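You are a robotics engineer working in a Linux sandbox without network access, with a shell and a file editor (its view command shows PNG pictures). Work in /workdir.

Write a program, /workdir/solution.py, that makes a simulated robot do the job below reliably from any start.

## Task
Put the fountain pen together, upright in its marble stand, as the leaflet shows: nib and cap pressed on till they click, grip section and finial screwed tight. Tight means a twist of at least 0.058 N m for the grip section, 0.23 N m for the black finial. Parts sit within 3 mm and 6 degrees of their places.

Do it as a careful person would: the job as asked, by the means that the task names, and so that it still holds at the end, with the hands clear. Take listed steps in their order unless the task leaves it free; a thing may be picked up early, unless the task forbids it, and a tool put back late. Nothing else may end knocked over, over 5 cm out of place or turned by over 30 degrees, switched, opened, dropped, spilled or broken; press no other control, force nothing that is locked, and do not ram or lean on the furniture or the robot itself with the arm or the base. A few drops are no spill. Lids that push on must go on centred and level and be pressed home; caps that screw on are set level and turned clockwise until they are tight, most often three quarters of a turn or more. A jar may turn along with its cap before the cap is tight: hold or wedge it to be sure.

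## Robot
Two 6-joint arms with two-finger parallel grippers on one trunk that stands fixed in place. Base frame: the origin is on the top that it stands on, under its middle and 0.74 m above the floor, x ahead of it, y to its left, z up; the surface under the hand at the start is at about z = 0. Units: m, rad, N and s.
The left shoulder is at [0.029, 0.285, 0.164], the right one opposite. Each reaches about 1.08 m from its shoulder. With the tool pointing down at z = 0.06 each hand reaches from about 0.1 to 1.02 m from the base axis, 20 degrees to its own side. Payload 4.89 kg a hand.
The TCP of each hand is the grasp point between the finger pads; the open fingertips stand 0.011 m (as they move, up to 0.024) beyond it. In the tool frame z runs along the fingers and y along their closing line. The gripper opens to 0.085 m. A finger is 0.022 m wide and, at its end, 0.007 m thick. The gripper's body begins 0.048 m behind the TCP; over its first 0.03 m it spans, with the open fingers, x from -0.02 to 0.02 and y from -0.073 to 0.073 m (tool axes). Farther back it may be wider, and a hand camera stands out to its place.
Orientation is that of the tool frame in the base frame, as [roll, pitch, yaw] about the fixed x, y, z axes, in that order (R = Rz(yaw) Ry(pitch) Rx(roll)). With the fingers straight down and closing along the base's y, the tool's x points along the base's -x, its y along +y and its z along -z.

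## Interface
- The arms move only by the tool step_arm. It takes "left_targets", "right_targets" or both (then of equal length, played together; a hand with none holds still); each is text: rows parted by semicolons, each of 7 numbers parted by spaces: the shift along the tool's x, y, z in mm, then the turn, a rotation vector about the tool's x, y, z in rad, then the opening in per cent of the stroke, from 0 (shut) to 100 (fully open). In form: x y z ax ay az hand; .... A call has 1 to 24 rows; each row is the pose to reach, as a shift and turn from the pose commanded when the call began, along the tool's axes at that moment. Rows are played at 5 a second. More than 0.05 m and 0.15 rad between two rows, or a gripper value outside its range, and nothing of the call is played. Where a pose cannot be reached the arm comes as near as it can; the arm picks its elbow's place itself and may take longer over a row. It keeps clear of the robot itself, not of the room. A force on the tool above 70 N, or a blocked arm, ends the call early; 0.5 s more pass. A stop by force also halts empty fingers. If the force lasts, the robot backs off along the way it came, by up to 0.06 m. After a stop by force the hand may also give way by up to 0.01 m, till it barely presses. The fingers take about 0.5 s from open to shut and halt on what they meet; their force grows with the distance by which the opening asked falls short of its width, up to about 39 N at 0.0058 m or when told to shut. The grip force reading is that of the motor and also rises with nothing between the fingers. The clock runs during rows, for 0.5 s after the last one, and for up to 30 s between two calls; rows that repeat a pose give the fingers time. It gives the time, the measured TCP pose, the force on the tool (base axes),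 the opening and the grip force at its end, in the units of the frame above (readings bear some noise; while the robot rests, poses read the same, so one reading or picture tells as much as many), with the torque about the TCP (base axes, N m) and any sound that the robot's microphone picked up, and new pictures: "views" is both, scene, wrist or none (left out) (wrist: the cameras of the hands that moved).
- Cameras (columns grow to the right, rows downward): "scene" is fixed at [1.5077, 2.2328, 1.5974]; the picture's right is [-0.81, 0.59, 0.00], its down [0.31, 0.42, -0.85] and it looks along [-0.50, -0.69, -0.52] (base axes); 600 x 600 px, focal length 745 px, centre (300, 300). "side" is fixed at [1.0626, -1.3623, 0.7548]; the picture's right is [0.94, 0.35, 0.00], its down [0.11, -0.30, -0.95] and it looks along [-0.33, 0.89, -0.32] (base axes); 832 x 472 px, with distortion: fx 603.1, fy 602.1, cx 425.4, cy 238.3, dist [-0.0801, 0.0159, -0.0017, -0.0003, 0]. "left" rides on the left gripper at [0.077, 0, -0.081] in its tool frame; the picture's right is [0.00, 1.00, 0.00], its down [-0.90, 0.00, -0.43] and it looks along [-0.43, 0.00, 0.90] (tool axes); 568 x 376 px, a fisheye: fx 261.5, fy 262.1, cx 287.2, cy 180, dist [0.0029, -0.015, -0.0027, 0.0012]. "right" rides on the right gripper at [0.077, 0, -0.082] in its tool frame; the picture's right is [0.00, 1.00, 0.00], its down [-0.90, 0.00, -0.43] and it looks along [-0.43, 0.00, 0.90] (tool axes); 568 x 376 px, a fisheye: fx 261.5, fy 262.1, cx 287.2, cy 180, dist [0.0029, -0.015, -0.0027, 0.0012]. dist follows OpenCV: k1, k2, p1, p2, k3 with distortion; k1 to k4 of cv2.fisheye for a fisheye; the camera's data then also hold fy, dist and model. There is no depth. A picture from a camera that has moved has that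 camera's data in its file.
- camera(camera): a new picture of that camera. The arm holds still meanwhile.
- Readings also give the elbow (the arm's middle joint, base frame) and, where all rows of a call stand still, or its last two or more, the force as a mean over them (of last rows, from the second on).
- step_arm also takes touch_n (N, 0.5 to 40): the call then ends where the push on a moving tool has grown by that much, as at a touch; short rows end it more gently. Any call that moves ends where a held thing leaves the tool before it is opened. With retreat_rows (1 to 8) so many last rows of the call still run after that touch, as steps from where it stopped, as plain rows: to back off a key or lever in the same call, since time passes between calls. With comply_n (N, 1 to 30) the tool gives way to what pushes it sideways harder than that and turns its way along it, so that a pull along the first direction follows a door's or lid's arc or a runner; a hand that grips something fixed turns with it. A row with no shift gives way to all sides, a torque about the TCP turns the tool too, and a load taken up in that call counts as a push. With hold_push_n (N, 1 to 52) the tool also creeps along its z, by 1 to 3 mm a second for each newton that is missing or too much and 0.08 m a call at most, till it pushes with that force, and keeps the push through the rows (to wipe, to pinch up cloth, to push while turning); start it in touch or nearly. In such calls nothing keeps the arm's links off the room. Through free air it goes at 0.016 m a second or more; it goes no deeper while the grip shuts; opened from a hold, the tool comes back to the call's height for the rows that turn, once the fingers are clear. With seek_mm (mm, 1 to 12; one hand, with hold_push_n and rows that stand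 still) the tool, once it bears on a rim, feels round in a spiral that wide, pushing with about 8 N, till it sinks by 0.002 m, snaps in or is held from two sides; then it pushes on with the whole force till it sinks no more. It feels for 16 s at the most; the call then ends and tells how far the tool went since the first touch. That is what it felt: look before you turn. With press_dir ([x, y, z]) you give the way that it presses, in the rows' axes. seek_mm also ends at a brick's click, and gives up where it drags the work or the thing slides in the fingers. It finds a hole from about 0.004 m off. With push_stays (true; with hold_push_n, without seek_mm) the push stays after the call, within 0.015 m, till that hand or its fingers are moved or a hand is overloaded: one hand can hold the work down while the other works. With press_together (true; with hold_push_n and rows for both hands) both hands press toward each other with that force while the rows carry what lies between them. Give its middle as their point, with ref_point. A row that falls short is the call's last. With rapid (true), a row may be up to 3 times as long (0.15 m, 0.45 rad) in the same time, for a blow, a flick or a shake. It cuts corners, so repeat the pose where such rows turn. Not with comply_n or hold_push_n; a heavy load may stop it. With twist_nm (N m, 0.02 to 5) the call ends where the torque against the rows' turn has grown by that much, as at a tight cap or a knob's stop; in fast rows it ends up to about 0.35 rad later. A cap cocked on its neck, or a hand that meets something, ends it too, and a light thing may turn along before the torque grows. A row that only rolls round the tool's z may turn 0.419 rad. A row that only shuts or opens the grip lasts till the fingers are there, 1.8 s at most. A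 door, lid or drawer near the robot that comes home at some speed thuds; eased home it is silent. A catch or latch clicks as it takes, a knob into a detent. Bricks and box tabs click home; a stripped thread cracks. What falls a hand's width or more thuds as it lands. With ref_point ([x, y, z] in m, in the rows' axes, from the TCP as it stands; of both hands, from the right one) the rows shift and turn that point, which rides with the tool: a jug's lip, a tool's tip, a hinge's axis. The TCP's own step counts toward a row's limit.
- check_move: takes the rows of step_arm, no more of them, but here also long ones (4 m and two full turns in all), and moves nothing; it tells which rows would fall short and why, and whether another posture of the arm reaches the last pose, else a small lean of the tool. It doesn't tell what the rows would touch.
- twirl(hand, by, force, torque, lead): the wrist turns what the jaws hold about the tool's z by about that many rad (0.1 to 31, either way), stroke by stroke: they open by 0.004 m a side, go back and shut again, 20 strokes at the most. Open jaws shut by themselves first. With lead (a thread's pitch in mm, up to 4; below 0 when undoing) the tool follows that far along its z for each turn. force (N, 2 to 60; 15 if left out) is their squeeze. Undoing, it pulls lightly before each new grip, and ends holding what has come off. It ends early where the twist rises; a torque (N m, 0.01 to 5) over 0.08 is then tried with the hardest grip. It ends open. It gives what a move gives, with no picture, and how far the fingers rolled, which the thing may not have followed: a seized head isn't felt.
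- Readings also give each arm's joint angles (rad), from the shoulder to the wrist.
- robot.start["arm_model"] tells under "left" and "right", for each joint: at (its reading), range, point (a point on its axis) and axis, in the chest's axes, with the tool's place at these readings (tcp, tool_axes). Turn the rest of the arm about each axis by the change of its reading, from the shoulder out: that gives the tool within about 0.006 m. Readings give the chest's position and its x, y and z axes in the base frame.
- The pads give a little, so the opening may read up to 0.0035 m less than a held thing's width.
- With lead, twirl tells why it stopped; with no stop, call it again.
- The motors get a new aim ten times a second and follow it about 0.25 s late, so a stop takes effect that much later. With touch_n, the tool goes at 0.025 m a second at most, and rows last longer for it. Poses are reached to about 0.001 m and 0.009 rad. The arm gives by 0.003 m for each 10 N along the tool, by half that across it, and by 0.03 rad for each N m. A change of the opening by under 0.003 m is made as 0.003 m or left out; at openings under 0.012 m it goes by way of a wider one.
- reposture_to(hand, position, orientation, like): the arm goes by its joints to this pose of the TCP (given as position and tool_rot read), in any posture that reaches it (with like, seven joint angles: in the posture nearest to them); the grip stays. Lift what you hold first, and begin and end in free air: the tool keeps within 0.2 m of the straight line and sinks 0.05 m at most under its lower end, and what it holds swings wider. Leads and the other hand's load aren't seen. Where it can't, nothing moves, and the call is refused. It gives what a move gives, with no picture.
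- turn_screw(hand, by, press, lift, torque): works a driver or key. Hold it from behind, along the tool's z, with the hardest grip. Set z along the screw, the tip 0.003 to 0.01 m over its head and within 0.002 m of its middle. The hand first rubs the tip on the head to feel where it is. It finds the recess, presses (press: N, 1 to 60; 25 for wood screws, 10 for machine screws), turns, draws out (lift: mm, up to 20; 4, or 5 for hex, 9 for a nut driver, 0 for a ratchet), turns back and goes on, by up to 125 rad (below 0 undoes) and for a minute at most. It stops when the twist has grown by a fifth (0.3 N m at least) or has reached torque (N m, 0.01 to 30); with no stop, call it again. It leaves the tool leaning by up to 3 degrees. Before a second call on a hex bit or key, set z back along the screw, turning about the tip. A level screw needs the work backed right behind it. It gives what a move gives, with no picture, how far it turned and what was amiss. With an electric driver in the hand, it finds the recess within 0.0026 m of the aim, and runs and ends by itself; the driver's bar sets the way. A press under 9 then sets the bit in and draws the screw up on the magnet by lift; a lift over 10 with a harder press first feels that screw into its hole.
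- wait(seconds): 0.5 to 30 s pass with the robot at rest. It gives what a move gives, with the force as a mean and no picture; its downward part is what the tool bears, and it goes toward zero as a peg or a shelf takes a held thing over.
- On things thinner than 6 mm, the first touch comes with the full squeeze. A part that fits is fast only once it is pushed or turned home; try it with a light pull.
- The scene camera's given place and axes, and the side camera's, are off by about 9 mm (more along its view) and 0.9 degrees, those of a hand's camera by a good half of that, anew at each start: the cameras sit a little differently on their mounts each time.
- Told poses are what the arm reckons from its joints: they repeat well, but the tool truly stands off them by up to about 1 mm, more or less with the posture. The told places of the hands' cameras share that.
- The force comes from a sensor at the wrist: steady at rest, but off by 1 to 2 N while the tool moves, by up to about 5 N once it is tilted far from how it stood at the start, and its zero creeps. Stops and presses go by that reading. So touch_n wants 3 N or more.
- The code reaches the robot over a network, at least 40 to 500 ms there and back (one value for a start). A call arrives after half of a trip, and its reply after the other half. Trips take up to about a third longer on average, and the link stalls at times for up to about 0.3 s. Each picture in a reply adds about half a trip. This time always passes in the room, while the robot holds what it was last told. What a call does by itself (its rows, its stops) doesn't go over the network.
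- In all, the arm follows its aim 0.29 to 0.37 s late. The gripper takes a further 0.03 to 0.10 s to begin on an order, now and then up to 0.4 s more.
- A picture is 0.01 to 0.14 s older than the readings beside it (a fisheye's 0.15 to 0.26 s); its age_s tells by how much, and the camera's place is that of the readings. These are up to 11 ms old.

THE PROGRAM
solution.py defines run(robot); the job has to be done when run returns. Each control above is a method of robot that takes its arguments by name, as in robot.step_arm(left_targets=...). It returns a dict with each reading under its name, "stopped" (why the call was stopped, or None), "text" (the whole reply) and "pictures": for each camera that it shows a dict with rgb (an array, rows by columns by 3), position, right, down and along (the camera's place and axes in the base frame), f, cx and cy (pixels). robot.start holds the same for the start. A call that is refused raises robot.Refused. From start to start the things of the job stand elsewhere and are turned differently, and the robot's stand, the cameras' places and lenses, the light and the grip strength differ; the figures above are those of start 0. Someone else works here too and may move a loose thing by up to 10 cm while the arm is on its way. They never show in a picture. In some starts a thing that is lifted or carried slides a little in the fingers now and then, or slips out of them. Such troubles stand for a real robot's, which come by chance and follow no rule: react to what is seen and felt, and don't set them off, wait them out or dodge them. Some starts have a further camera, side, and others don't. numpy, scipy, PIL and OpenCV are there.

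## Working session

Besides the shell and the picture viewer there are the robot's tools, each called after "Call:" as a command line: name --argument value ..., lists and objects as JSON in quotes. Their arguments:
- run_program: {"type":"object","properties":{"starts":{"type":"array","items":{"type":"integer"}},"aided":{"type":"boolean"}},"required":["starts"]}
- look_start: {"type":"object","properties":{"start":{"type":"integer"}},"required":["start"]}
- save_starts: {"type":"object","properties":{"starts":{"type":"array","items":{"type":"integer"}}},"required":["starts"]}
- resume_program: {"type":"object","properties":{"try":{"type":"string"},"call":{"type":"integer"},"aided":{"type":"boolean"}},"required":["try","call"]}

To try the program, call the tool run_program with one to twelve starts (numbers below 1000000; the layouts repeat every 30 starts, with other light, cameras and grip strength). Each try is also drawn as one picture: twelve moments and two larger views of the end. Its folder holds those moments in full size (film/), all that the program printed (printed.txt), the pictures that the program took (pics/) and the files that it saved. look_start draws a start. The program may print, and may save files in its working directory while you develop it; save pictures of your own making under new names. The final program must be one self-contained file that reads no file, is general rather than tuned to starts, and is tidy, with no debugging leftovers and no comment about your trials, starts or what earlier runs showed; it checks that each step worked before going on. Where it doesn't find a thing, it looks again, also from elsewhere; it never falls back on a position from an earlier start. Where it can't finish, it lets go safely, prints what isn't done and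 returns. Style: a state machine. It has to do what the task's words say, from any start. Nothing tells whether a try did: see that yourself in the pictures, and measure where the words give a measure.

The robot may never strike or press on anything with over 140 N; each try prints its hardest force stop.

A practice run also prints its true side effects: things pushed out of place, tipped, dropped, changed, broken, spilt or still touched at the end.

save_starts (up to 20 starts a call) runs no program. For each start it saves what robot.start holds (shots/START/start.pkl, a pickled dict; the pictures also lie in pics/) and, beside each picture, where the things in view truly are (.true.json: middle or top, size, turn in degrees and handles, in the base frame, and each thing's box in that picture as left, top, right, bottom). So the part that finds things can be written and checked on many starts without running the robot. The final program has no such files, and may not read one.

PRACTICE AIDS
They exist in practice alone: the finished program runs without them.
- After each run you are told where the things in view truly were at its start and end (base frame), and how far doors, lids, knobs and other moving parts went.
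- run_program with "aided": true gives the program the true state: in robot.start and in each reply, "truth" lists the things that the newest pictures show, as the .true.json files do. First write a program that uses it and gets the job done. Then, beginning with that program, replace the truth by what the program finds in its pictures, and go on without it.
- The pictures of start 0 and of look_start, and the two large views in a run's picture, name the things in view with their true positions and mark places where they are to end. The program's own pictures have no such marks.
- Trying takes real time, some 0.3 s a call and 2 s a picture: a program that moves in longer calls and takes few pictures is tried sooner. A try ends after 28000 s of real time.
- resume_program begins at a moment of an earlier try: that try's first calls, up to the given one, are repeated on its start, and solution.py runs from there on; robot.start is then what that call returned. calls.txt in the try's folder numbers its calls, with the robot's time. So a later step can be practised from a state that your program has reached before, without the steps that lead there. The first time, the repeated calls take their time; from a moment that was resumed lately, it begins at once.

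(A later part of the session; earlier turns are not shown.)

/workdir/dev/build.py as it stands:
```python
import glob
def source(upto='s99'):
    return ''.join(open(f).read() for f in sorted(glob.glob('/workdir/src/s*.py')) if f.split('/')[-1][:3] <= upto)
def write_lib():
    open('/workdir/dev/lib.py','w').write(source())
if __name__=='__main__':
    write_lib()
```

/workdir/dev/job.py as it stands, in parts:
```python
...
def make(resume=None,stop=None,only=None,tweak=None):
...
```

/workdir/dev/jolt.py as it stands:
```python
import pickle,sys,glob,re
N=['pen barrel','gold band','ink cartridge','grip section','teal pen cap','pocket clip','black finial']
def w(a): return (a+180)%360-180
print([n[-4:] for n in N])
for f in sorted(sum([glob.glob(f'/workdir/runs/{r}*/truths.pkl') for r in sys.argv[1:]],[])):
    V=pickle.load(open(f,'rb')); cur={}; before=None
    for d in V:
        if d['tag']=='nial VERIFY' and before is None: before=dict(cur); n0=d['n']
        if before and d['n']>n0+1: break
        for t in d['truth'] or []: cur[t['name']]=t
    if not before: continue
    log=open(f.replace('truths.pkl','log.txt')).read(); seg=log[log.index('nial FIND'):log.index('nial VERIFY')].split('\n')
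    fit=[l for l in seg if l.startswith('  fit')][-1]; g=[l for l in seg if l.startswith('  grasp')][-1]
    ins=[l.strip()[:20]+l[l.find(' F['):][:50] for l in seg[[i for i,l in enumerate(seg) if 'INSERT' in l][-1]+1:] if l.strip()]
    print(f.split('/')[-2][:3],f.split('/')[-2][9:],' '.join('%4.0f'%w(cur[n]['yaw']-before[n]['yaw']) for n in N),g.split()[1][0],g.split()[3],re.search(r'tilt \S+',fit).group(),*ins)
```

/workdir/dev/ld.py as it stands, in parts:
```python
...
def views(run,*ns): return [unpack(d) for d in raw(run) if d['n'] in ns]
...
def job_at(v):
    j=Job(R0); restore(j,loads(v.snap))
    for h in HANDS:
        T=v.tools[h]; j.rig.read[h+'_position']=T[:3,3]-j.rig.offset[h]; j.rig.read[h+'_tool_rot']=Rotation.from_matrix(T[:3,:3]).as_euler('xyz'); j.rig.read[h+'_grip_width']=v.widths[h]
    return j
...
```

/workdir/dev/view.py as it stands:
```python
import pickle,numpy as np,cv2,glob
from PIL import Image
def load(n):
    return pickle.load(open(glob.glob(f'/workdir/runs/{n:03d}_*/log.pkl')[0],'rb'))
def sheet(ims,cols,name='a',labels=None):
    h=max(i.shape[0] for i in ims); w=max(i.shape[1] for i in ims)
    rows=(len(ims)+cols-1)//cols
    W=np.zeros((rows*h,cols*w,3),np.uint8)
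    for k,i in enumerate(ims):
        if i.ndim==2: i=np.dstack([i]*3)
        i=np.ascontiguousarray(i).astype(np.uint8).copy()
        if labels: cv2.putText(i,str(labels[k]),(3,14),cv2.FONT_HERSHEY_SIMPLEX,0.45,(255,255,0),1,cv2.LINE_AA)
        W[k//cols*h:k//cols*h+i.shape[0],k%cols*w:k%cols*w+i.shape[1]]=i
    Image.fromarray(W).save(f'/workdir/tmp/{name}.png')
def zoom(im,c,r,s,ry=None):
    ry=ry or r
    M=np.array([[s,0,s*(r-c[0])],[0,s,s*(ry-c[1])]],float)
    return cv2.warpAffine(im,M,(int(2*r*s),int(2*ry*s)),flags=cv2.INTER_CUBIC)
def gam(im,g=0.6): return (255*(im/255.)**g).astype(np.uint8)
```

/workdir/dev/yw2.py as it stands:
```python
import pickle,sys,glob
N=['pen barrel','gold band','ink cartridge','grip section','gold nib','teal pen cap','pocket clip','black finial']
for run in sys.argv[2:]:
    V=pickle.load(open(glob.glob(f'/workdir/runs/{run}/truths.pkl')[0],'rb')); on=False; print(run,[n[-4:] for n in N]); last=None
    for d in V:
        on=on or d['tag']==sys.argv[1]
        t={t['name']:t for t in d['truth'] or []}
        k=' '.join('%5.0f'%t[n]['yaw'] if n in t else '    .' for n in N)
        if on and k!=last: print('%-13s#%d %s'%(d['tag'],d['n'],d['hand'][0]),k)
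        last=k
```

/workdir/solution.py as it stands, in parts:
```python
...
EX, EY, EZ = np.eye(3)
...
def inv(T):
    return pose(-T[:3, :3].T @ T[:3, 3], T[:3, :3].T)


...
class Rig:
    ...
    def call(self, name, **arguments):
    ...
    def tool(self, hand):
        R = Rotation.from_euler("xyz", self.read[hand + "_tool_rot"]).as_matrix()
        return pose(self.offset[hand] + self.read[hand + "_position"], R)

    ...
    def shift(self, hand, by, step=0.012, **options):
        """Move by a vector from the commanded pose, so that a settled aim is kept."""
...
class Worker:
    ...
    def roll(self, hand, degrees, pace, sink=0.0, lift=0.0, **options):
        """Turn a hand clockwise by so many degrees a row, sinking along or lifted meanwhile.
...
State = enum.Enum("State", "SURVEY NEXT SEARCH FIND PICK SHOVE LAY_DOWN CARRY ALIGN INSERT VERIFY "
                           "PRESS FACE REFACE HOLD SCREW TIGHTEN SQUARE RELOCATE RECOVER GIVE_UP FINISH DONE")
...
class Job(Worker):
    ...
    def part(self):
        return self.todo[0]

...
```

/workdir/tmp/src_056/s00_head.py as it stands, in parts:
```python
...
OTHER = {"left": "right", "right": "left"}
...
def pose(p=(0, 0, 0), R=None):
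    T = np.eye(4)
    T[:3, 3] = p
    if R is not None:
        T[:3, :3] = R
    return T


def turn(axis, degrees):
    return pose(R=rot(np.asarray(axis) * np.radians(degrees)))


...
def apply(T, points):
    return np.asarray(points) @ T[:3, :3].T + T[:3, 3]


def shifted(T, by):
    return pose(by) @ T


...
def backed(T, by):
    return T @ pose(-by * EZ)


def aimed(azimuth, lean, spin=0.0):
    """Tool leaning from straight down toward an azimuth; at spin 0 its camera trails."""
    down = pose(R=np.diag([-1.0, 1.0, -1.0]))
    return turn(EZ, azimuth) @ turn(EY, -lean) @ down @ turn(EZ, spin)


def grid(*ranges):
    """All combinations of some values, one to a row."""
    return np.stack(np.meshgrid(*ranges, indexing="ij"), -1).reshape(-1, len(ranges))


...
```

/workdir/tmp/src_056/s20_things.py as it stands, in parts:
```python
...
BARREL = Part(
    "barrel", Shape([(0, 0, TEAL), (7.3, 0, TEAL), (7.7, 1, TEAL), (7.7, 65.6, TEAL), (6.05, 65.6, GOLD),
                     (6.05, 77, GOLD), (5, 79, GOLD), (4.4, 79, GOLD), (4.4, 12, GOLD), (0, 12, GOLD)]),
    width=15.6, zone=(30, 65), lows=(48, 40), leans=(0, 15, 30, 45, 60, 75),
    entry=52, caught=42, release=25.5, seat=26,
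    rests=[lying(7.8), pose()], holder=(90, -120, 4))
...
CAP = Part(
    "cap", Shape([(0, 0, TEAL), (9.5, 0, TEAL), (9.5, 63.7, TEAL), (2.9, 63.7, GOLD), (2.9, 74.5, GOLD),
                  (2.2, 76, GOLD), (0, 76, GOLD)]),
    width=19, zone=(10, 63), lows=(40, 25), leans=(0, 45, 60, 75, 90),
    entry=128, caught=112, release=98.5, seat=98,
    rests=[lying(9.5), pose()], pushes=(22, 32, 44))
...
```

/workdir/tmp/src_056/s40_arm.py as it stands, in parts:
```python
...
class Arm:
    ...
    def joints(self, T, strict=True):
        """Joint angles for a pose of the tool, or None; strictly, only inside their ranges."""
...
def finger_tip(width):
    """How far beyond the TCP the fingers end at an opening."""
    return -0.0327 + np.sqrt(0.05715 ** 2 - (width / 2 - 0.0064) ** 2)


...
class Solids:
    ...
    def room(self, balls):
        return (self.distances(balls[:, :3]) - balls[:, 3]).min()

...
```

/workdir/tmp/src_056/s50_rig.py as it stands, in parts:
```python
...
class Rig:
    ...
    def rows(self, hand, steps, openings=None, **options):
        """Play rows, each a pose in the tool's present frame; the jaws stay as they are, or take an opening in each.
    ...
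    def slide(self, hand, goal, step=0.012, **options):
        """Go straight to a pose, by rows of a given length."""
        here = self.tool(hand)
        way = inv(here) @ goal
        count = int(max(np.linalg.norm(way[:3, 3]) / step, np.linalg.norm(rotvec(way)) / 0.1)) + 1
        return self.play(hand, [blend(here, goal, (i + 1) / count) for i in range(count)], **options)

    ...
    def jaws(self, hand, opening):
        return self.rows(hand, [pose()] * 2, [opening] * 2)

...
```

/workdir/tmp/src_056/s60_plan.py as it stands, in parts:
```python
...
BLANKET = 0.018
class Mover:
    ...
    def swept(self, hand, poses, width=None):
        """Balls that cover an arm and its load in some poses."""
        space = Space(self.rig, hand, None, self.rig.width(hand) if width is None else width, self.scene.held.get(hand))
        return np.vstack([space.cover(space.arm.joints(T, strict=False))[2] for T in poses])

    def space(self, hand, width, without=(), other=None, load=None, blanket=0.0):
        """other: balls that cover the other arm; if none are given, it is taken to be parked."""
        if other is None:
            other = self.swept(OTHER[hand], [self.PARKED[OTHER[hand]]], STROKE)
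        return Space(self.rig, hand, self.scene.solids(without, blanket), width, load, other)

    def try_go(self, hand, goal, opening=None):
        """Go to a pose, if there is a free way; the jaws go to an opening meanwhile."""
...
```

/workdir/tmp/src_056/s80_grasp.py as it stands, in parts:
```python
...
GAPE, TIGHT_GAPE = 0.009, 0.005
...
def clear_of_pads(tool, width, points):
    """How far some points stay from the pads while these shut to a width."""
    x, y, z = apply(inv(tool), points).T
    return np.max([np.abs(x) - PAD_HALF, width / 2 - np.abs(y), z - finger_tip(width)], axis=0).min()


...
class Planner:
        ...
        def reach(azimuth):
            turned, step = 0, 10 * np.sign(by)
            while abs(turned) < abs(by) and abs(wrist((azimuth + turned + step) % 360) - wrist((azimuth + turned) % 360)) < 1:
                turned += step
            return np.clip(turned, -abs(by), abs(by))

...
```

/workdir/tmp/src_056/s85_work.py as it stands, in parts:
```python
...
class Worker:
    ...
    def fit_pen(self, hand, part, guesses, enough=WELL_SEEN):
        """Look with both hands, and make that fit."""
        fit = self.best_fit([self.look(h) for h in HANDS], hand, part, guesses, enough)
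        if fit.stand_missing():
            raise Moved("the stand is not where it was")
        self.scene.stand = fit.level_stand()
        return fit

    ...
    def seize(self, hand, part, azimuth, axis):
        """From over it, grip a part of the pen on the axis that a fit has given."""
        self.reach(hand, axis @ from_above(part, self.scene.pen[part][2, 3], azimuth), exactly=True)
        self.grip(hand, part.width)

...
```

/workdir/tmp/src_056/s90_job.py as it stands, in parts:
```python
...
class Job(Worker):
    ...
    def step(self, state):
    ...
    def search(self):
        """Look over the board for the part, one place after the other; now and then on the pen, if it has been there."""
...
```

```bash
cd /workdir; for r in 033 034 035 036 037 038 039 040 041 042 043 044 045; do echo "== $r: $(ls runs/${r}_start11 | tr '\n' ' ')"; cut -c1-170 runs/${r}_start11/printed.txt | head -12; done 2>&1 | head -120; cat dev/mk.py | head -40
```

```text
== 033: calls.txt film.png log.txt printed.txt solution.py states.pkl views.pkl 
460 left 0.39 0.24 2.40 0.0042 -0.0039 0.0019 0.0 1 [0.4565, -0.1, 0.2129] F [-1.9, 0.6, -0.2] T [-0.04, -0.28, 0.0] None None rrel=136.0/0 tion=-30.0/0  cap=-147.0/0 cli
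461 left 0.39 0.23 -1.91 -0.0029 0.0021 0.0019 0.0 1 [0.457, -0.1009, 0.2139] F [-1.9, 0.5, -0.3] T [-0.04, -0.25, -0.01] None None rrel=136.0/0 tion=-30.0/0  cap=-147.0/
462 left -0.18 -0.56 1.11 -0.0032 0.0021 -0.0071 0.0 1 [0.4575, -0.0997, 0.2133] F [-2.2, 0.2, -0.5] T [0.01, -0.34, 0.0] None None rrel=136.0/0 tion=-30.0/0  cap=-147.0/
463 left -0.52 0.71 -1.48 0.0042 -0.0039 0.0019 0.0 1 [0.4565, -0.1001, 0.215] F [-1.1, 0.2, -0.2] T [-0.01, -0.14, -0.04] None None rrel=136.0/0 tion=-30.0/0  cap=-147.0
464 left 0.48 0.14 2.19 -0.0029 0.0011 0.0019 0.0 1 [0.4572, -0.1015, 0.2127] F [-1.6, 0.5, 0.2] T [-0.03, -0.22, -0.03] None None rrel=136.0/0 tion=-30.0/0  cap=-147.0/0
465 left -0.56 -1.12 -2.08 -0.0029 0.0011 0.0019 0.0 1 [0.4567, -0.1003, 0.2149] F [-1.5, 0.4, 0.0] T [0.0, -0.22, -0.02] None None rrel=136.0/0 tion=-30.0/0  cap=-147.0/
466 left 0.11 -0.03 6.70 0.0000 0.0000 0.0000 0.0 4 [0.4563, -0.1001, 0.2085] F [-1.1, 0.2, 2.4] T [-0.03, -0.18, -0.02] None None rrel=136.0/0 tion=-30.0/0  cap=-146.0/0
467 left 0.00 0.00 0.00 0.0000 0.0000 0.0000 31.5 2 [0.4563, -0.1001, 0.2079] F [-1.4, 0.9, -1.2] T [-0.08, -0.19, -0.02] None None rrel=136.0/0 tion=-30.0/0  cap=-146.0/
468 left -0.00 0.00 -50.00 0.0000 0.0000 0.0000 31.5 5 [0.4573, -0.0997, 0.2578] F [-1.6, 0.7, -0.5] T [-0.1, -0.22, -0.05] None None rrel=136.0/0 tion=-30.0/0  cap=-146.
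DEV STOP nial HOLD
calls 470 clock 1017 real 34 {}
== 034: calls.txt film.png printed.txt solution.py 
[0.4573, -0.1, 0.2089] [3.14, 0.023, -0.173] F [-1.7, -0.1, 2.4] T [-0.08, -0.23, -0.01] None None rrel=132.0/0  cap=-140.0/0 clip=117.0/0 nial=-93.0/0 [0.456, -0.099, 0.
[0.4575, -0.0998, 0.2077] [3.14, 0.023, -0.173] F [-1.6, 0.7, -0.6] T [-0.06, -0.23, -0.02] None None rrel=132.0/0  cap=-140.0/0 clip=117.0/0 nial=-93.0/0 [0.455, -0.1, 0
[0.4573, -0.0999, 0.2276] [3.14, 0.023, -0.173] F [-2.1, 0.4, -1.1] T [-0.03, -0.28, -0.03] None None rrel=132.0/0  cap=-140.0/0 clip=117.0/0 nial=-93.0/0 [0.455, -0.1, 0
== 035: calls.txt film.png printed.txt solution.py 
[0.4573, -0.0998, 0.2127] [-3.14, 0.025, -0.173] F [-1.5, 0.2, 0.2] T [0.0, -0.2, -0.01] None None rrel=136.0/0  cap=-147.0/0 clip=91.0/0 nial=-93.0/2 [0.456, -0.099, 0.1
[0.4574, -0.0997, 0.2115] [-3.14, 0.023, -0.173] F [-1.9, 0.4, -0.4] T [-0.02, -0.25, -0.01] None None rrel=136.0/0  cap=-147.0/0 clip=91.0/0 nial=-93.0/2 [0.456, -0.099,
[0.4574, -0.0999, 0.2105] [-3.14, 0.025, -0.173] F [-1.8, 0.3, -0.2] T [0.0, -0.24, -0.01] None None rrel=132.0/0  cap=-140.0/0 clip=121.0/0 nial=-93.0/2 [0.456, -0.099, 
[0.4573, -0.0997, 0.2091] [3.14, 0.023, -0.173] F [-1.1, 0.2, -0.7] T [-0.18, -0.2, -0.01] None None rrel=132.0/0  cap=-140.0/0 clip=121.0/0 nial=-93.0/0 [0.456, -0.099, 
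[0.4575, -0.0998, 0.2087] [-3.141, 0.023, -0.173] F [-1.3, 0.8, 1.6] T [-0.2, -0.2, -0.01] None None rrel=132.0/0  cap=-140.0/0 clip=121.0/0 nial=-93.0/0 [0.456, -0.1, 0.
[0.4571, -0.0993, 0.2086] [3.138, 0.021, -0.173] F [-1.2, -0.5, 4.4] T [-0.19, -0.23, -0.01] None None rrel=132.0/0  cap=-140.0/0 clip=121.0/0 nial=-93.0/0 [0.456, -0.099
[0.4574, -0.0998, 0.2086] [-3.142, 0.023, -0.173] F [-1.9, 0.7, 6.9] T [-0.14, -0.22, -0.02] None None rrel=132.0/0  cap=-140.0/0 clip=121.0/0 nial=-93.0/0 [0.456, -0.099
[0.4574, -0.0999, 0.2087] [-3.142, 0.023, -0.173] F [-2.1, 1.1, 0.0] T [-0.13, -0.31, -0.01] None None rrel=132.0/0  cap=-140.0/0 clip=121.0/0 nial=-93.0/0 [0.455, -0.1, 
[{'name': 'pen barrel', 'centre': [0.455, -0.1, 0.075], 'size': [0.016, 0.016, 0.079], 'yaw': 132.0, 'tilt': 0, 'foot_top_z': [0.035, 0.114]}, {'name': 'gold band', 'cent
== 036: calls.txt film.png log.txt printed.txt solution.py states.pkl views.pkl 
DEV STOP nial FACE
calls 593 clock 1302 real 910 {}
== 037: calls.txt film.png printed.txt solution.py 
0 [ 455.5 -100.5  215.6] -> [ 456.1 -100.9  212.7] F [ 0.2 -0.6  0.5] T [0.09 0.06 0.02] tilt 0 0 kick [0. 0. 0. 0.] up [0. 0. 0. 0.] 0.189 
0 [ 455.5 -100.2  215.5] -> [ 456.3 -100.7  212. ] F [-0.2  1.2  0.4] T [-0.16  0.01 -0.02] tilt 0 0 kick [0. 0. 0. 0.] up [0. 0. 0. 0.] 0.192 
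0 [ 456.6 -101.3  215.8] -> [ 456.7 -101.5  208.6] F [-0.1  0.8  2.4] T [-0.09  0.02  0.03] tilt 0 0 kick [0. 0. 0. 0.] up [0. 0. 0. 0.] 0.188 
0 [456.5 -99.1 214.6] -> [456.5 -99.  208.4] F [-0.7  0.1  1.7] T [-0.01 -0.13 -0.02] tilt 1 1 kick [0. 0. 0. 0.] up [0. 0. 0. 0.] 0.188 
1 [ 454.7 -100.6  215.1] -> [ 455.1 -100.5  208.7] F [ 0.6 -1.4  1.1] T [0.22 0.12 0.  ] tilt 0 0 kick [0. 0. 0. 0.] up [0. 0. 0. 0.] 0.189 
1 [ 456.2 -101.   215.4] -> [ 456.2 -100.8  208.6] F [ 0.4 -1.   1.7] T [ 0.11  0.05 -0.02] tilt 0 0 kick [0. 0. 0. 0.] up [0. 0. 0. 0.] 0.188 
1 [ 454.5 -100.2  213.4] -> [ 454.2 -100.   208.5] F [-0.2 -0.1  1.6] T [ 0.   -0.03  0.01] tilt 0 0 kick [0. 0. 0. 0.] up [0. 0. 0. 0.] 0.189 
0 [457.4 -99.6 214.3] -> [457.2 -99.7 208.5] F [0.9 0.3 2.9] T [-0.04  0.14 -0.01] tilt 1 1 kick [0. 0. 0. 0.] up [ 0.  0.  0. -1.] 0.188 
0 [457.3 -99.6 213.9] -> [457.3 -99.5 208.5] F [ 0.1 -0.4  2.4] T [0.07 0.   0.01] tilt 1 1 kick [0. 0. 0. 0.] up [0. 0. 0. 0.] 0.188 
== 038: calls.txt film.png printed.txt solution.py 
0 [457.3 -99.8 212.7] -> [457.4 -99.7 211.5] None F [-0.3 -0.1 -0.5] T [ 0.01 -0.05 -0.01] tilt 2 2 0 kick [0. 0. 0. 0.] open [-1.  0.  9. 17.] [0.456, -0.099, 0.195] 0.1
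== 039: calls.txt film.png printed.txt solution.py 
1 [ 455.7 -100.5  215.6] -> [ 455.1 -101.   208.9] None F [0.3 0.3 2. ] T [-0.08  0.01  0.  ] tilt 2 1 0 kick [-2. -1.  0.  1.] open [0. 0. 0. 0.] [0.455, -0.1, 0.198] 0.
== 040: calls.txt film.png printed.txt solution.py 
2 [ 456.4 -102.2  215.5] -> [ 456.9 -102.6  208.8] None F [-0.7  1.4  2.3] T [-0.12 -0.13 -0.02] tilt 2 1 0 kick [ 0.  1. -5.  0.] open [0. 0. 0. 1.] [0.455, -0.102, 0.19
== 041: calls.txt film.png printed.txt solution.py 
3 [455.4 -99.6 216. ] -> [454.6 -99.5 208.9] None F [-1.4 -0.2  3.7] T [-0.11 -0.06  0.01] tilt 2 1 0 kick [-2. -1. 11.  1.] open [0. 0. 0. 0.] [0.454, -0.099, 0.198] 0.1
== 042: calls.txt film.png printed.txt solution.py 
0 [457.2 -99.6 216.6] -> [457.4 -99.7 212. ] None F [0.1 0.3 0.4] T [-0.03  0.01 -0.01] tilt 2 2 0 kick [0. 0. 0. 0.] open [0. 0. 0. 3.] [0.456, -0.099, 0.199] 0.185 0.18
== 043: calls.txt film.png printed.txt solution.py 
1 [454.9 -99.6 214.5] -> [454.8 -99.5 212.6] None F [ 0.1 -0.2  0.1] T [0.04 0.02 0.03] tilt 2 2 0 kick [0. 0. 0. 0.] open [-1. -1.  2.  1.] [0.454, -0.099, 0.197] 0.185 
== 044: calls.txt film.png printed.txt solution.py 
2 [ 455. -102.  217.] -> [ 454.9 -102.1  212.9] None F [-0.4 -0.1  0.6] T [ 0.05 -0.04  0.  ] tilt 2 2 11 kick [0. 0. 0. 0.] open [  0.   0.   0. -10.] [0.454, -0.102, 0.
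== 045: calls.txt film.png printed.txt solution.py 
3 [ 458.4 -102.4  216.8] -> [ 458.6 -102.7  212.7] None F [-0.2  0.2  1.4] T [-0.03 -0.05  0.  ] tilt 2 2 90 kick [0. 0. 0. 0.] open [  0.   0.   0. -62.] [0.457, -0.102,
"""mk.py dev|final : write /workdir/solution.py"""
import sys,build
src=build.source()
if sys.argv[1]=='dev':
    job=open('/workdir/dev/job.py').read().replace("import sys; sys.path.insert(0,'/workdir/dev')\n",'').replace('import build, ','import ').replace('exec(build.source())\n','')
    src+='\n\n'+job+'\nrun=make(%s)\n'%(sys.argv[2] if len(sys.argv)>2 else '')
open('/workdir/solution.py','w').write(src); compile(src,'solution','exec')
```

```bash
cd /workdir; cat runs/042_start11/solution.py | head -70; for r in 038 042 043; do cat runs/${r}_start11/printed.txt | cut -c1-260; done
```

```text
exec(open('/workdir/dev/job.py').read())
def run(robot):
    D=pickle.load(open('/workdir/runs/032_start11/states.pkl','rb'))
    for k,v in D['start'].items(): robot.start.setdefault(k,v)
    n=int(open('/workdir/tmp/count').read()); open('/workdir/tmp/count','w').write(str(n+1))
    rig=Rig(robot); h='left'; rig.opening[h]=0
    def yaws():
        t={t['name']:t for t in robot.camera(camera='right')['truth']}
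        return np.array([t[n]['yaw'] for n in('pen barrel','teal pen cap','pocket clip','black finial')]),t['black finial']['tilt'],t['black finial']['foot_top_z'][0],t['black finial']['centre']
    R=rig.tool(h)[:3,:3]
    xy,z=[((0.4578,-0.0994),0.2122),((0.4548,-0.0995),0.2122),((0.4545,-0.1020),0.2128),((0.4577,-0.1020),0.2118)][n]
    if xy: rig.slide(h,pose([*xy,0.2165],R)); rig.settle(h,pose([*xy,0.215],R),np.zeros(3),tries=4)
    a=yaws(); p=rig.tool(h)[:3,3]; f0=rig.force(h); t0=rig.torque(h)
    st=rig.shift(h,(z-p[2])*EZ,0.002,touch_n=8)
    b=yaws(); q=rig.tool(h)[:3,3]; f=rig.force(h)-f0; t=rig.torque(h)-t0
    rig.jaws(h,0.027); rig.shift(h,0.03*EZ); c=yaws()
    print(n,p*1e3,'->',q*1e3,st,'F',f,'T',t,'tilt',a[1],b[1],c[1],'kick',b[0]-a[0],'open',c[0]-b[0],a[3],b[2],c[2],rig.heard)
0 [457.3 -99.8 212.7] -> [457.4 -99.7 211.5] None F [-0.3 -0.1 -0.5] T [ 0.01 -0.05 -0.01] tilt 2 2 0 kick [0. 0. 0. 0.] open [-1.  0.  9. 17.] [0.456, -0.099, 0.195] 0.184 0.182 
0 [457.2 -99.6 216.6] -> [457.4 -99.7 212. ] None F [0.1 0.3 0.4] T [-0.03  0.01 -0.01] tilt 2 2 0 kick [0. 0. 0. 0.] open [0. 0. 0. 3.] [0.456, -0.099, 0.199] 0.185 0.182 
1 [454.9 -99.6 214.5] -> [454.8 -99.5 212.6] None F [ 0.1 -0.2  0.1] T [0.04 0.02 0.03] tilt 2 2 0 kick [0. 0. 0. 0.] open [-1. -1.  2.  1.] [0.454, -0.099, 0.197] 0.185 0.182 
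```

```bash
cd /workdir
cat > dev/x1.py <<'EOF'
exec(open('/workdir/dev/job.py').read())
N=['pen barrel','grip section','teal pen cap','pocket clip','black finial']
def w(a): return (a+180)%360-180
def tweak(j):
    rig,hand=j.rig,j.hand; part,hold=j.scene.held[hand]
    def Y():
        t={t['name']:t for t in rig.call('camera',camera=hand)['truth']}
        return np.array([t[n]['yaw'] if n in t else np.nan for n in N]),[round(t[n]['foot_top_z'][0]*1e3-9) if n in t else None for n in (N[2],N[4])],t.get(N[4],{}).get('tilt')
    def height(): return (inv(j.axis)@rig.tool(hand)@hold)[2,3]
    exec(open('/workdir/tmp/exp.py').read(),{**globals(),**locals()})
    return State.DONE
run=make(resume=('056_start88',467),tweak=tweak)
EOF
cat > tmp/exp.py <<'EOF'
rig.shift(hand,(part.release-height())*j.axis[:3,2],0.002,touch_n=8)
print('in',Y(),height())
for k in range(3):
    j.roll(hand,-20,10); rig.shift(hand,0.005*EZ); print('up',k,Y(),height())
    rig.shift(hand,-0.005*EZ,0.002,touch_n=8); print('down',Y(),height())
EOF
cp solution.py tmp/solution_056.py; echo "exec(open('/workdir/dev/x1.py').read())" > solution.py
```

```text
(no output)
```

Call:
resume_program --try "056_start88" --call 467 --aided true

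```text
start 88: the program ran to its end; ended at 1031 s after 17 calls; force stops 0; side effects: fp finial is still touched; picture: runs/057_start88/film.png
truly, at the start (base frame, m): pen barrel middle [0.545, -0.17, 0.053], turned 90.0 degrees; ink cartridge middle [0.545, -0.25, 0.05], turned 90.0 degrees; gold band middle [0.445, -0.17, 0.024], turned 90.0 degrees; pocket clip middle [0.556, 0.23, 0.018], turned -121.0 degrees; grip section middle [0.369, -0.175, 0.016], turned -32.0 degrees; gold nib middle [0.615, -0.224, 0.014], turned 26.0 degrees; teal pen cap middle [0.593, -0.091, 0.019], turned 57.0 degrees; black finial middle [0.469, 0.228, 0.018], turned -45.0 degrees; marble pen stand middle [0.455, -0.05, 0.035], turned 90.0 degrees; fountain pen board middle [0.465, -0.05, 0.03], turned 90.0 degrees; fountain pen leaflet middle [0.189, -0.05, 0.133], turned 90.0 degrees
truly, at the end (base frame, m): pen barrel middle [0.456, -0.05, 0.074], turned -165.0 degrees; ink cartridge middle [0.456, -0.049, 0.083], turned -150.0 degrees; gold band middle [0.456, -0.049, 0.104], turned -161.0 degrees; pocket clip middle [0.458, -0.049, 0.154], turned 116.0 degrees; grip section middle [0.456, -0.05, 0.121], turned 127.0 degrees; teal pen cap middle [0.456, -0.049, 0.145], turned 147.0 degrees; black finial middle [0.457, -0.049, 0.191], turned 15.0 degrees; marble pen stand middle [0.455, -0.05, 0.035], turned 90.0 degrees; fountain pen board middle [0.465, -0.05, 0.03], turned 90.0 degrees; fountain pen leaflet middle [0.189, -0.05, 0.133], turned 90.0 degrees; stamp carousel board middle [0.45, -0.05, -0.239], turned 90.0 degrees
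in (array([139.,  70.,  90.,  59., -45.]), [98, 173], 1) 0.17444279645374725
up 0 (array([156.,  87., 107.,  76., -25.]), [101, 175], 1) 0.1770422059781516
down (array([156.,  87., 107.,  76., -25.]), [98, 173], 1) 0.17444206154547187
up 1 (array([175., 107., 127.,  96.,  -5.]), [101, 176], 1) 0.17724193819741102
down (array([176., 108., 128.,  96.,  -5.]), [98, 173], 1) 0.1745422399651196
up 2 (array([-165.,  127.,  147.,  116.,   15.]), [101, 176], 1) 0.1773422819375448
down (array([-165.,  127.,  147.,  116.,   15.]), [98, 173], 1) 0.174443051848535
calls 484 clock 1031 real 63 {}
```

```bash
cd /workdir; cat > tmp/exp.py <<'EOF'
print('before',Y(),height())
rig.shift(hand,(part.release-height())*j.axis[:3,2],0.002,touch_n=8)
print('in',Y(),height())
for k in range(2):
    rig.rows(hand,[pose()]*3+[turn(EZ,-10*i) for i in range(1,5)],hold_push_n=15); rig.rows(hand,[pose()]*5,hold_push_n=2); print('rolled',Y(),height())
    rig.shift(hand,0.006*EZ); print('up',k,Y(),height())
    rig.shift(hand,-0.005*EZ,0.002,touch_n=8); print('down',Y(),height())
EOF
cat runs/057_start88/log.txt | cut -c1-150
```

```text
(no output)
```

Call:
resume_program --try "056_start88" --call 467 --aided true

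```text
start 88: the program ran to its end; ended at 1032 s after 17 calls; force stops 0; side effects: fp finial is still touched; picture: runs/058_start88/film.png
truly, at the start (base frame, m): pen barrel middle [0.545, -0.17, 0.053], turned 90.0 degrees; ink cartridge middle [0.545, -0.25, 0.05], turned 90.0 degrees; gold band middle [0.445, -0.17, 0.024], turned 90.0 degrees; pocket clip middle [0.556, 0.23, 0.018], turned -121.0 degrees; grip section middle [0.369, -0.175, 0.016], turned -32.0 degrees; gold nib middle [0.615, -0.224, 0.014], turned 26.0 degrees; teal pen cap middle [0.593, -0.091, 0.019], turned 57.0 degrees; black finial middle [0.469, 0.228, 0.018], turned -45.0 degrees; marble pen stand middle [0.455, -0.05, 0.035], turned 90.0 degrees; fountain pen board middle [0.465, -0.05, 0.03], turned 90.0 degrees; fountain pen leaflet middle [0.189, -0.05, 0.133], turned 90.0 degrees
truly, at the end (base frame, m): pen barrel middle [0.455, -0.05, 0.075], turned 142.0 degrees; gold band middle [0.456, -0.049, 0.104], turned 146.0 degrees; pocket clip middle [0.457, -0.048, 0.154], turned 143.0 degrees; teal pen cap middle [0.456, -0.05, 0.145], turned 167.0 degrees; black finial middle [0.457, -0.049, 0.191], turned 35.0 degrees; marble pen stand middle [0.455, -0.05, 0.035], turned 90.0 degrees; fountain pen board middle [0.465, -0.05, 0.03], turned 90.0 degrees; fountain pen leaflet middle [0.189, -0.05, 0.133], turned 90.0 degrees; stamp carousel board middle [0.45, -0.05, -0.239], turned 90.0 degrees
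before (array([139.,  nan,  90.,  70., -45.]), [98, 178], 0) 0.17914264408335814
in (array([139.,  nan,  90.,  66., -45.]), [98, 173], 1) 0.1746422342383826
rolled (array([141.,  nan, 127., 103.,  -5.]), [98, 173], 1) 0.1747414574021662
up 0 (array([141.,  nan, 127., 103.,  -5.]), [103, 178], 1) 0.17914157024586833
down (array([141.,  nan, 127., 103.,  -5.]), [98, 173], 1) 0.17474187740388586
rolled (array([142.,  nan, 167., 143.,  35.]), [98, 173], 1) 0.17455028967370217
up 1 (array([142.,  nan, 167., 143.,  35.]), [103, 178], 1) 0.179450113523762
down (array([142.,  nan, 167., 143.,  35.]), [98, 173], 1) 0.17485010281755314
calls 484 clock 1032 real 62 {}
```

```bash
cd /workdir; cat > tmp/exp.py <<'EOF'
O=OTHER[hand]; sc=j.scene; home=rig.tool(hand); h0=height(); rng=np.random.default_rng(int(time.time()))
other=j.mover.swept(hand,[home]); space=j.mover.space(O,BARREL.width+2*GAPE,sc.pen,other=other,blanket=BLANKET); found=[]
for lean,az in grid((78,74,68),np.arange(0,360,6)):
    H=pose(0.073*EZ)@backed(aimed(az,lean,180),finger_tip(BARREL.width)-0.01)
    found.append((space.room(*[j.axis@backed(H,by) for by in (0,.02,.04)]),az,lean,H))
found.sort(key=lambda f:-f[0]); H=found[0][3]; print(found[0][:3], j.mover.try_go(O,backed(j.axis@H,0.04),BARREL.width+2*GAPE))
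j.reach(O,j.axis@H,exactly=True)
def at(z,dxy=(0,0)): return shifted(home,[*dxy,z-h0])
def trial(mode):
    d=rng.normal(0,0.0003,2); rig.slide(hand,at(0.182,d)); rig.slide(hand,at(0.179,d)); a=Y(); off=(rig.tool(hand)-home)[:2,3]*1e3
    if mode=='held':
        rig.shift(hand,(0.1724-height())*EZ,0.002,touch_n=8); b=Y()
        rig.jaws(O,0)
    else:
        rig.shift(hand,(0.1768-height())*EZ,0.002,touch_n=8); rig.jaws(hand,part.width+GAPE); b=Y()
        if b[1][1]!=173 or b[2]>3: print(mode,'FAILED',a,b); return False
        rig.jaws(O,0); rig.slide(hand,at(0.1746)); rig.jaws(hand,0)
    rig.rows(hand,[pose([0,0,-0.002]),pose([0,0,-0.004])@turn(EZ,-3),pose([0,0,-0.006]),pose([0,0,-0.008])]); rig.jaws(O,BARREL.width+GAPE); c=Y()
    print(mode,off.round(1),a[1][1],b[1][1],'kick',w(b[0]-a[0]),'undo',w(c[0]-b[0]),c[1],c[2],rig.heard,flush=True)
    return c[1][0]==98 and c[1][1]>176
for k in range(4):
    if not trial(['held','drop'][k%2]): break
EOF
```

```text
(no output)
```

Call:
resume_program --try "056_start88" --call 467 --aided true

```text
start 88: the program crashed; ended at 1016 s after 0 calls; force stops 0; side effects: fp finial is still touched; picture: runs/059_start88/film.png
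truly, at the start (base frame, m): pen barrel middle [0.545, -0.17, 0.053], turned 90.0 degrees; ink cartridge middle [0.545, -0.25, 0.05], turned 90.0 degrees; gold band middle [0.445, -0.17, 0.024], turned 90.0 degrees; pocket clip middle [0.556, 0.23, 0.018], turned -121.0 degrees; grip section middle [0.369, -0.175, 0.016], turned -32.0 degrees; gold nib middle [0.615, -0.224, 0.014], turned 26.0 degrees; teal pen cap middle [0.593, -0.091, 0.019], turned 57.0 degrees; black finial middle [0.469, 0.228, 0.018], turned -45.0 degrees; marble pen stand middle [0.455, -0.05, 0.035], turned 90.0 degrees; fountain pen board middle [0.465, -0.05, 0.03], turned 90.0 degrees; fountain pen leaflet middle [0.189, -0.05, 0.133], turned 90.0 degrees
truly, at the end (base frame, m): pen barrel middle [0.455, -0.05, 0.075], turned 139.0 degrees; gold band middle [0.456, -0.05, 0.104], turned 143.0 degrees; pocket clip middle [0.457, -0.051, 0.154], turned 70.0 degrees; teal pen cap middle [0.456, -0.05, 0.145], turned 90.0 degrees; black finial middle [0.458, -0.05, 0.196], turned -45.0 degrees; marble pen stand middle [0.455, -0.05, 0.035], turned 90.0 degrees; fountain pen board middle [0.465, -0.05, 0.03], turned 90.0 degrees; fountain pen leaflet middle [0.189, -0.05, 0.133], turned 90.0 degrees; stamp carousel board middle [0.45, -0.05, -0.239], turned 90.0 degrees
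(np.float64(-0.018724900045520222), np.int64(102), np.int64(68)) False
Traceback (most recent call last):
  File "<string>", line 111, in run
  File "<string>", line 10, in tweak
  File "<string>", line 7, in <module>
  File "<string>", line 1835, in reach
<run_path>.Trouble: the right hand is not in line with its grasp
```

```bash
cd /workdir/dev; cat > t9.py <<'EOF'
exec(open('/workdir/dev/ld.py').read())
v=views('056_start88',459)[0]; j=job_at(v); sc=j.scene; hand='left'; O='right'
other=j.mover.swept(hand,[j.rig.tool(hand)])
for part,hs in ((BARREL,(0.073,0.08)),(CAP,(0.11,0.116,0.13,0.14))):
  others=np.vstack([apply(T,o.skin) for o,T in sc.pen.items() if o is not part])
  space=j.mover.space(O,part.width+2*GAPE,sc.pen,other=other); found=[]
  for h in hs:
    for lean,az,spin in grid((90,84,78,70,62,54),np.arange(0,360,6),(180,0)):
        H=pose(h*EZ)@backed(aimed(az,lean,spin),finger_tip(part.width)-0.01)
        if space.arm.joints(sc.stand@H) is None: continue
        found.append((round(1e3*space.room(*[sc.stand@backed(H,by) for by in (0,.02,.04)])),round(1e3*clear_of_pads(H,part.width,others),1),h,int(az),int(lean),int(spin)))
  print(part.name,sorted([f for f in found if f[1]>0.5],reverse=True)[:8])
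EOF
PYTHONWARNINGS=ignore python t9.py
```

```text
barrel [(-2, np.float64(1.0), 0.073, 90, 54, 0), (-2, np.float64(0.8), 0.073, 96, 54, 0), (-2, np.float64(0.7), 0.073, 102, 54, 0), (-4, np.float64(0.8), 0.073, 84, 54, 0), (-4, np.float64(0.7), 0.073, 108, 54, 0), (-5, np.float64(1.0), 0.073, 60, 54, 0), (-5, np.float64(0.7), 0.073, 78, 54, 0), (-6, np.float64(0.8), 0.073, 66, 54, 0)]
cap [(2, np.float64(1.0), 0.14, 330, 54, 0), (2, np.float64(0.9), 0.13, 330, 54, 0), (-8, np.float64(0.9), 0.116, 330, 54, 0), (-11, np.float64(2.1), 0.14, 336, 54, 0), (-13, np.float64(0.9), 0.13, 330, 54, 180), (-13, np.float64(0.9), 0.116, 330, 54, 180), (-14, np.float64(2.1), 0.14, 336, 54, 180), (-15, np.float64(1.0), 0.14, 330, 54, 180)]
```

```bash
cd /workdir; cat > tmp/exp.py <<'EOF'
state=State.INSERT
while state is not State.SCREW: state=j.step(state)
sc=j.scene; hand=j.hand; O=OTHER[hand]; rng=np.random.default_rng(int(time.time())); az=j.team[0]
def Y():
    t={t['name']:t for h in (hand,) for t in rig.call('camera',camera=h)['truth']}
    if any(n not in t for n in (N[0],N[2],N[3],N[4])): t.update({t['name']:t for t in rig.call('camera',camera=O)['truth']})
    return np.array([t[n]['yaw'] if n in t else np.nan for n in N]),[round(t[n]['foot_top_z'][0]*1e3-9) if n in t else None for n in (N[2],N[4])],t.get(N[4],{}).get('tilt')
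fit=j.fit_pen(hand,part,[sc.pen[part]]); sc.pen[part]=pose(0.1728*EZ); j.seize(hand,part,az,fit.axis); home=rig.tool(hand)
def at(z,dxy=(0,0)): return shifted(home,[*dxy,z-0.1728])
def height(): return rig.tool(hand)[2,3]-home[2,3]+0.1728
def undo():
    s=rig.rows(hand,[pose([0,0,-0.002]),pose([0,0,-0.004])@turn(EZ,-3),pose([0,0,-0.006]),pose([0,0,-0.009])],touch_n=20)
    return s
print('undo',undo(),Y(),flush=True)
out=open('trials.txt','w')
def trial(mode):
    d=rng.normal(0,0.0004,2)
    if mode!='both': rig.jaws(O,CAP.width+GAPE)
    rig.slide(hand,at(0.178,d)); a=Y(); off=(rig.tool(hand)-home)[:2,3]*1e3
    if a[1][0]!=98 or a[1][1]<175: print('not off',a); return False
    if mode!='drop':
        rig.shift(hand,(0.1724-height())*EZ,0.002,touch_n=8); b=Y()
        if mode=='held': rig.jaws(O,0)
    else:
        rig.shift(hand,(0.1755-height())*EZ,0.002,touch_n=8); rig.jaws(hand,part.width+GAPE); b=Y()
        if b[1][1]!=173 or b[2]>3: print(mode,'FAILED',a,b); return False
        rig.jaws(O,0); rig.slide(hand,at(0.1728)); rig.jaws(hand,0)
    s=undo()
    print(mode,off.round(1),a[1][1],b[1][1],'kick',w(b[0]-a[0]),'clip',b[0][3],s or '',rig.heard or '',file=out,flush=True)
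    if abs(w(b[0][3]-90))>35: print('clip too far round'); return False
    return True
for k in range(60):
    if not trial(['held','drop'][k%2]): break
EOF
```

```text
(no output)
```

Call:
resume_program --try "056_start88" --call 467 --aided true

```text
start 88: the program ran to its end; ended at 1408 s after 301 calls; force stops 0; side effects: fp cap is still touched; fp finial is still touched; picture: runs/060_start88/film.png
truly, at the start (base frame, m): pen barrel middle [0.545, -0.17, 0.053], turned 90.0 degrees; ink cartridge middle [0.545, -0.25, 0.05], turned 90.0 degrees; gold band middle [0.445, -0.17, 0.024], turned 90.0 degrees; pocket clip middle [0.556, 0.23, 0.018], turned -121.0 degrees; grip section middle [0.369, -0.175, 0.016], turned -32.0 degrees; gold nib middle [0.615, -0.224, 0.014], turned 26.0 degrees; teal pen cap middle [0.593, -0.091, 0.019], turned 57.0 degrees; black finial middle [0.469, 0.228, 0.018], turned -45.0 degrees; marble pen stand middle [0.455, -0.05, 0.035], turned 90.0 degrees; fountain pen board middle [0.465, -0.05, 0.03], turned 90.0 degrees; fountain pen leaflet middle [0.189, -0.05, 0.133], turned 90.0 degrees
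truly, at the end (base frame, m): pen barrel middle [0.455, -0.05, 0.075], turned 145.0 degrees; gold band middle [0.455, -0.05, 0.104], turned 149.0 degrees; pocket clip middle [0.456, -0.049, 0.154], turned 137.0 degrees; teal pen cap middle [0.454, -0.05, 0.145], turned 96.0 degrees; black finial middle [0.454, -0.051, 0.199], turned -27.0 degrees; marble pen stand middle [0.455, -0.05, 0.035], turned 90.0 degrees; fountain pen board middle [0.465, -0.05, 0.03], turned 90.0 degrees; fountain pen leaflet middle [0.189, -0.05, 0.133], turned 90.0 degrees; stamp carousel board middle [0.45, -0.05, -0.239], turned 90.0 degrees; green peg stamp middle [0.55, 0.09, -0.211], turned 90.0 degrees; brass washer middle [0.56, -0.18, -0.228], turned 90.0 degrees; purple peg stamp middle [0.55, 0.165, -0.211], turned 90.0 degrees; brass washer middle [0.56, -0.24, -0.228], turned 90.0 degrees; brass knob middle [0.56, -0.3, -0.223], turned 90.0 degrees
undo None (array([152.,  nan, 104.,  91., -32.]), [98, 182], 0)
clip too far round
calls 768 clock 1408 real 1065 {}
```

```bash
cd /workdir; sort -s -k1,1 runs/060_start88/trials.txt | sed 's/  */ /g' | cut -c1-100
```

```text
drop [ 0.1 -0.1] 178 173 kick [ 0. nan 0. 0. 0.] clip 91.0 
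drop [0. 0.] 178 173 kick [ 0. nan 0. 0. 0.] clip 91.0 
drop [-0.4 -0.2] 178 173 kick [ 0. nan 0. 0. 0.] clip 91.0 
drop [ 0.1 -0.1] 179 173 kick [ 0. nan 0. 0. 0.] clip 93.0 
drop [0.9 0.4] 178 173 kick [-2. nan -2. 13. 1.] clip 106.0 
drop [-0.3 -0.5] 178 173 kick [ 0. nan 0. 0. -1.] clip 106.0 
drop [ 0.2 -0.2] 179 173 kick [ 0. nan 0. 0. -1.] clip 103.0 
drop [0.3 0. ] 178 173 kick [ 0. nan 0. 22. 6.] clip 117.0 
drop [-0.4 -0.9] 179 173 kick [ 0. nan 0. 0. 0.] clip 117.0 
drop [0.5 0.1] 178 173 kick [-1. nan -1. 3. 5.] clip 115.0 
drop [0. 0.7] 179 173 kick [ 0. nan -1. 1. 9.] clip 115.0 
drop [-0.4 0.1] 178 173 kick [ 0. nan 0. 0. 0.] clip 114.0 
drop [ 0.2 -1.1] 179 173 kick [ 2. nan 1. -1. 16.] clip 114.0 
drop [0. 0.9] 179 173 kick [-2. nan -1. 10. -5.] clip 124.0 
held [0.1 0. ] 178 173 kick [ 0. nan 0. 0. 0.] clip 91.0 
held [0.4 0.2] 178 173 kick [ 0. nan 0. 0. 0.] clip 91.0 
held [-0.3 -0.3] 178 173 kick [ 0. nan 0. 0. 0.] clip 91.0 
held [-0.6 0.7] 178 173 kick [ 1. nan 1. 2. 0.] clip 93.0 
held [-0.3 -0.2] 177 173 kick [ 0. nan 0. 0. 0.] clip 93.0 
held [ 0.2 -0.2] 178 173 kick [ 0. nan 0. 0. 0.] clip 106.0 
held [0.2 0.1] 179 173 kick [ 0. nan 1. -3. 0.] clip 103.0 
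held [1.2 0.5] 178 173 kick [-1. nan 0. -8. 0.] clip 95.0 
held [-0.5 -0.5] 178 173 kick [ 0. nan 0. 0. 0.] clip 117.0 
held [0.4 0.1] 177 173 kick [ 0. nan 0. -4. 0.] clip 113.0 
held [0.7 0.3] 179 173 kick [-2. nan -2. -2. 0.] clip 114.0 
held [-0.5 -0.1] 179 173 kick [ 0. nan 0. 0. 0.] clip 114.0 
held [-0.3 -0.1] 179 173 kick [ 0. nan 0. 0. 0.] clip 115.0 
held [0. 0.] 179 173 kick [ 0. nan 0. 0. 0.] clip 114.0 
held [-0.6 0.1] 178 173 kick [ 0. nan -1. 13. 0.] clip 137.0 
```

```bash
cd /workdir/dev
python - <<'EOF'
import glob,re,numpy as np
E=[]
for f in sorted(glob.glob('/workdir/runs/05[256]_*/log.txt')):
    log=open(f).read()
    if 'nial VERIFY' not in log: continue
    seg=log[log.index('nial FIND'):log.index('nial VERIFY')].split('\n'); l=[l for l in seg if l.startswith('  fit')][-1]
    z=float(re.search(r'\[([^\]]*)\]',l).group(1).split()[2]); t=float(re.search(r'TRUE z(\d+)',l).group(1)); E.append(z-t)
print(np.round(E,1),np.mean(E),np.std(E))
EOF
cat ed.py; grep -n "COUNTERHOLD\|teams(" ../src/*.py *.py | cut -c1-140
```

```text
[-0.3  0.3  0.2  0.2 -0.1  1.   0.   0.4  0.2  0.3 -0.4  0.   0.   0.4
  0.2  0.4  0.  -0.3 -0.3  0.6 -0.2  0.6  0.  -0.2  0.3 -0.2 -0.6  0.8
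 -0.2  0.4 -0.6  0.4  1.2] 0.13636363636363721 0.4169282925179436
def sub(p,old,new):
    p='/workdir/src/'+p if '/' not in p else p
    s=open(p).read(); assert s.count(old)==1,(p,s.count(old),old); open(p,'w').write(s.replace(old,new))
def between(p,a,b,new):
    p='/workdir/src/'+p if '/' not in p else p
    s=open(p).read(); i=s.index(a); j=s.index(b,i) if b else len(s); open(p,'w').write(s[:i]+new+s[j:])
../src/s20_things.py:146:COUNTERHOLD = {GRIP: (BARREL, [0.073]), FINIAL: (CAP, [0.116, 0.11])}
../src/s80_grasp.py:312:    def teams(self, part):
../src/s80_grasp.py:314:        base, heights = COUNTERHOLD[part]
../src/s90_job.py:345:        base = COUNTERHOLD[self.part][0]
../src/s90_job.py:348:        for holder, H, way in self.planner.teams(self.part)[:12]:
g8.py:9:            T=pl.teams(p); out.append('%d:'%len(T)+(str((T[0][0][0],round(azimuth_of(T[0][1][:3,2])),round(angle(T[0][1][:3,2],-EZ))
g9.py:12:        if p in COUNTERHOLD:
g9.py:13:            T=pl.teams(p); out.append('%s teams %d %s'%(p.name[-4:],len(T),T and (T[0][0],int(T[0][2][1]))))
lib.py:397:COUNTERHOLD = {GRIP: (BARREL, (0.073, 0.069)), FINIAL: (CAP, (0.11, 0.1085, 0.107))}
lib.py:1693:    def teams(self, part):
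lib.py:1695:        base, heights = COUNTERHOLD[part]
lib.py:2228:        base = COUNTERHOLD[self.part][0]
lib.py:2231:        for holder, H, way in self.planner.teams(self.part)[:6]:
r8.py:6:    T=j.planner.teams(FINIAL); h,H,way=T[0]; z=H[:3,2]; a=apply(H,[0,0,finger_tip(CAP.width)-0.01])
s2.py:6:    T=j.planner.teams(FINIAL); h,H,way=T[0]; z=H[:3,2]; a=apply(H,[0,0,finger_tip(CAP.width)-0.01])
s4.py:22:    T=j.planner.teams(GRIP); print(' teams',[(h,round(azimuth_of(H[:3,2])),round(angle(H[:3,2],-EZ)),int(w[0]),int(w[1])) for h,H,w
s5.py:6:T=j.planner.teams(GRIP); print(' teams',[(h,round(azimuth_of(H[:3,2])),round(angle(H[:3,2],-EZ)),int(w[0]),int(w[1])) for h,H,w in T
```

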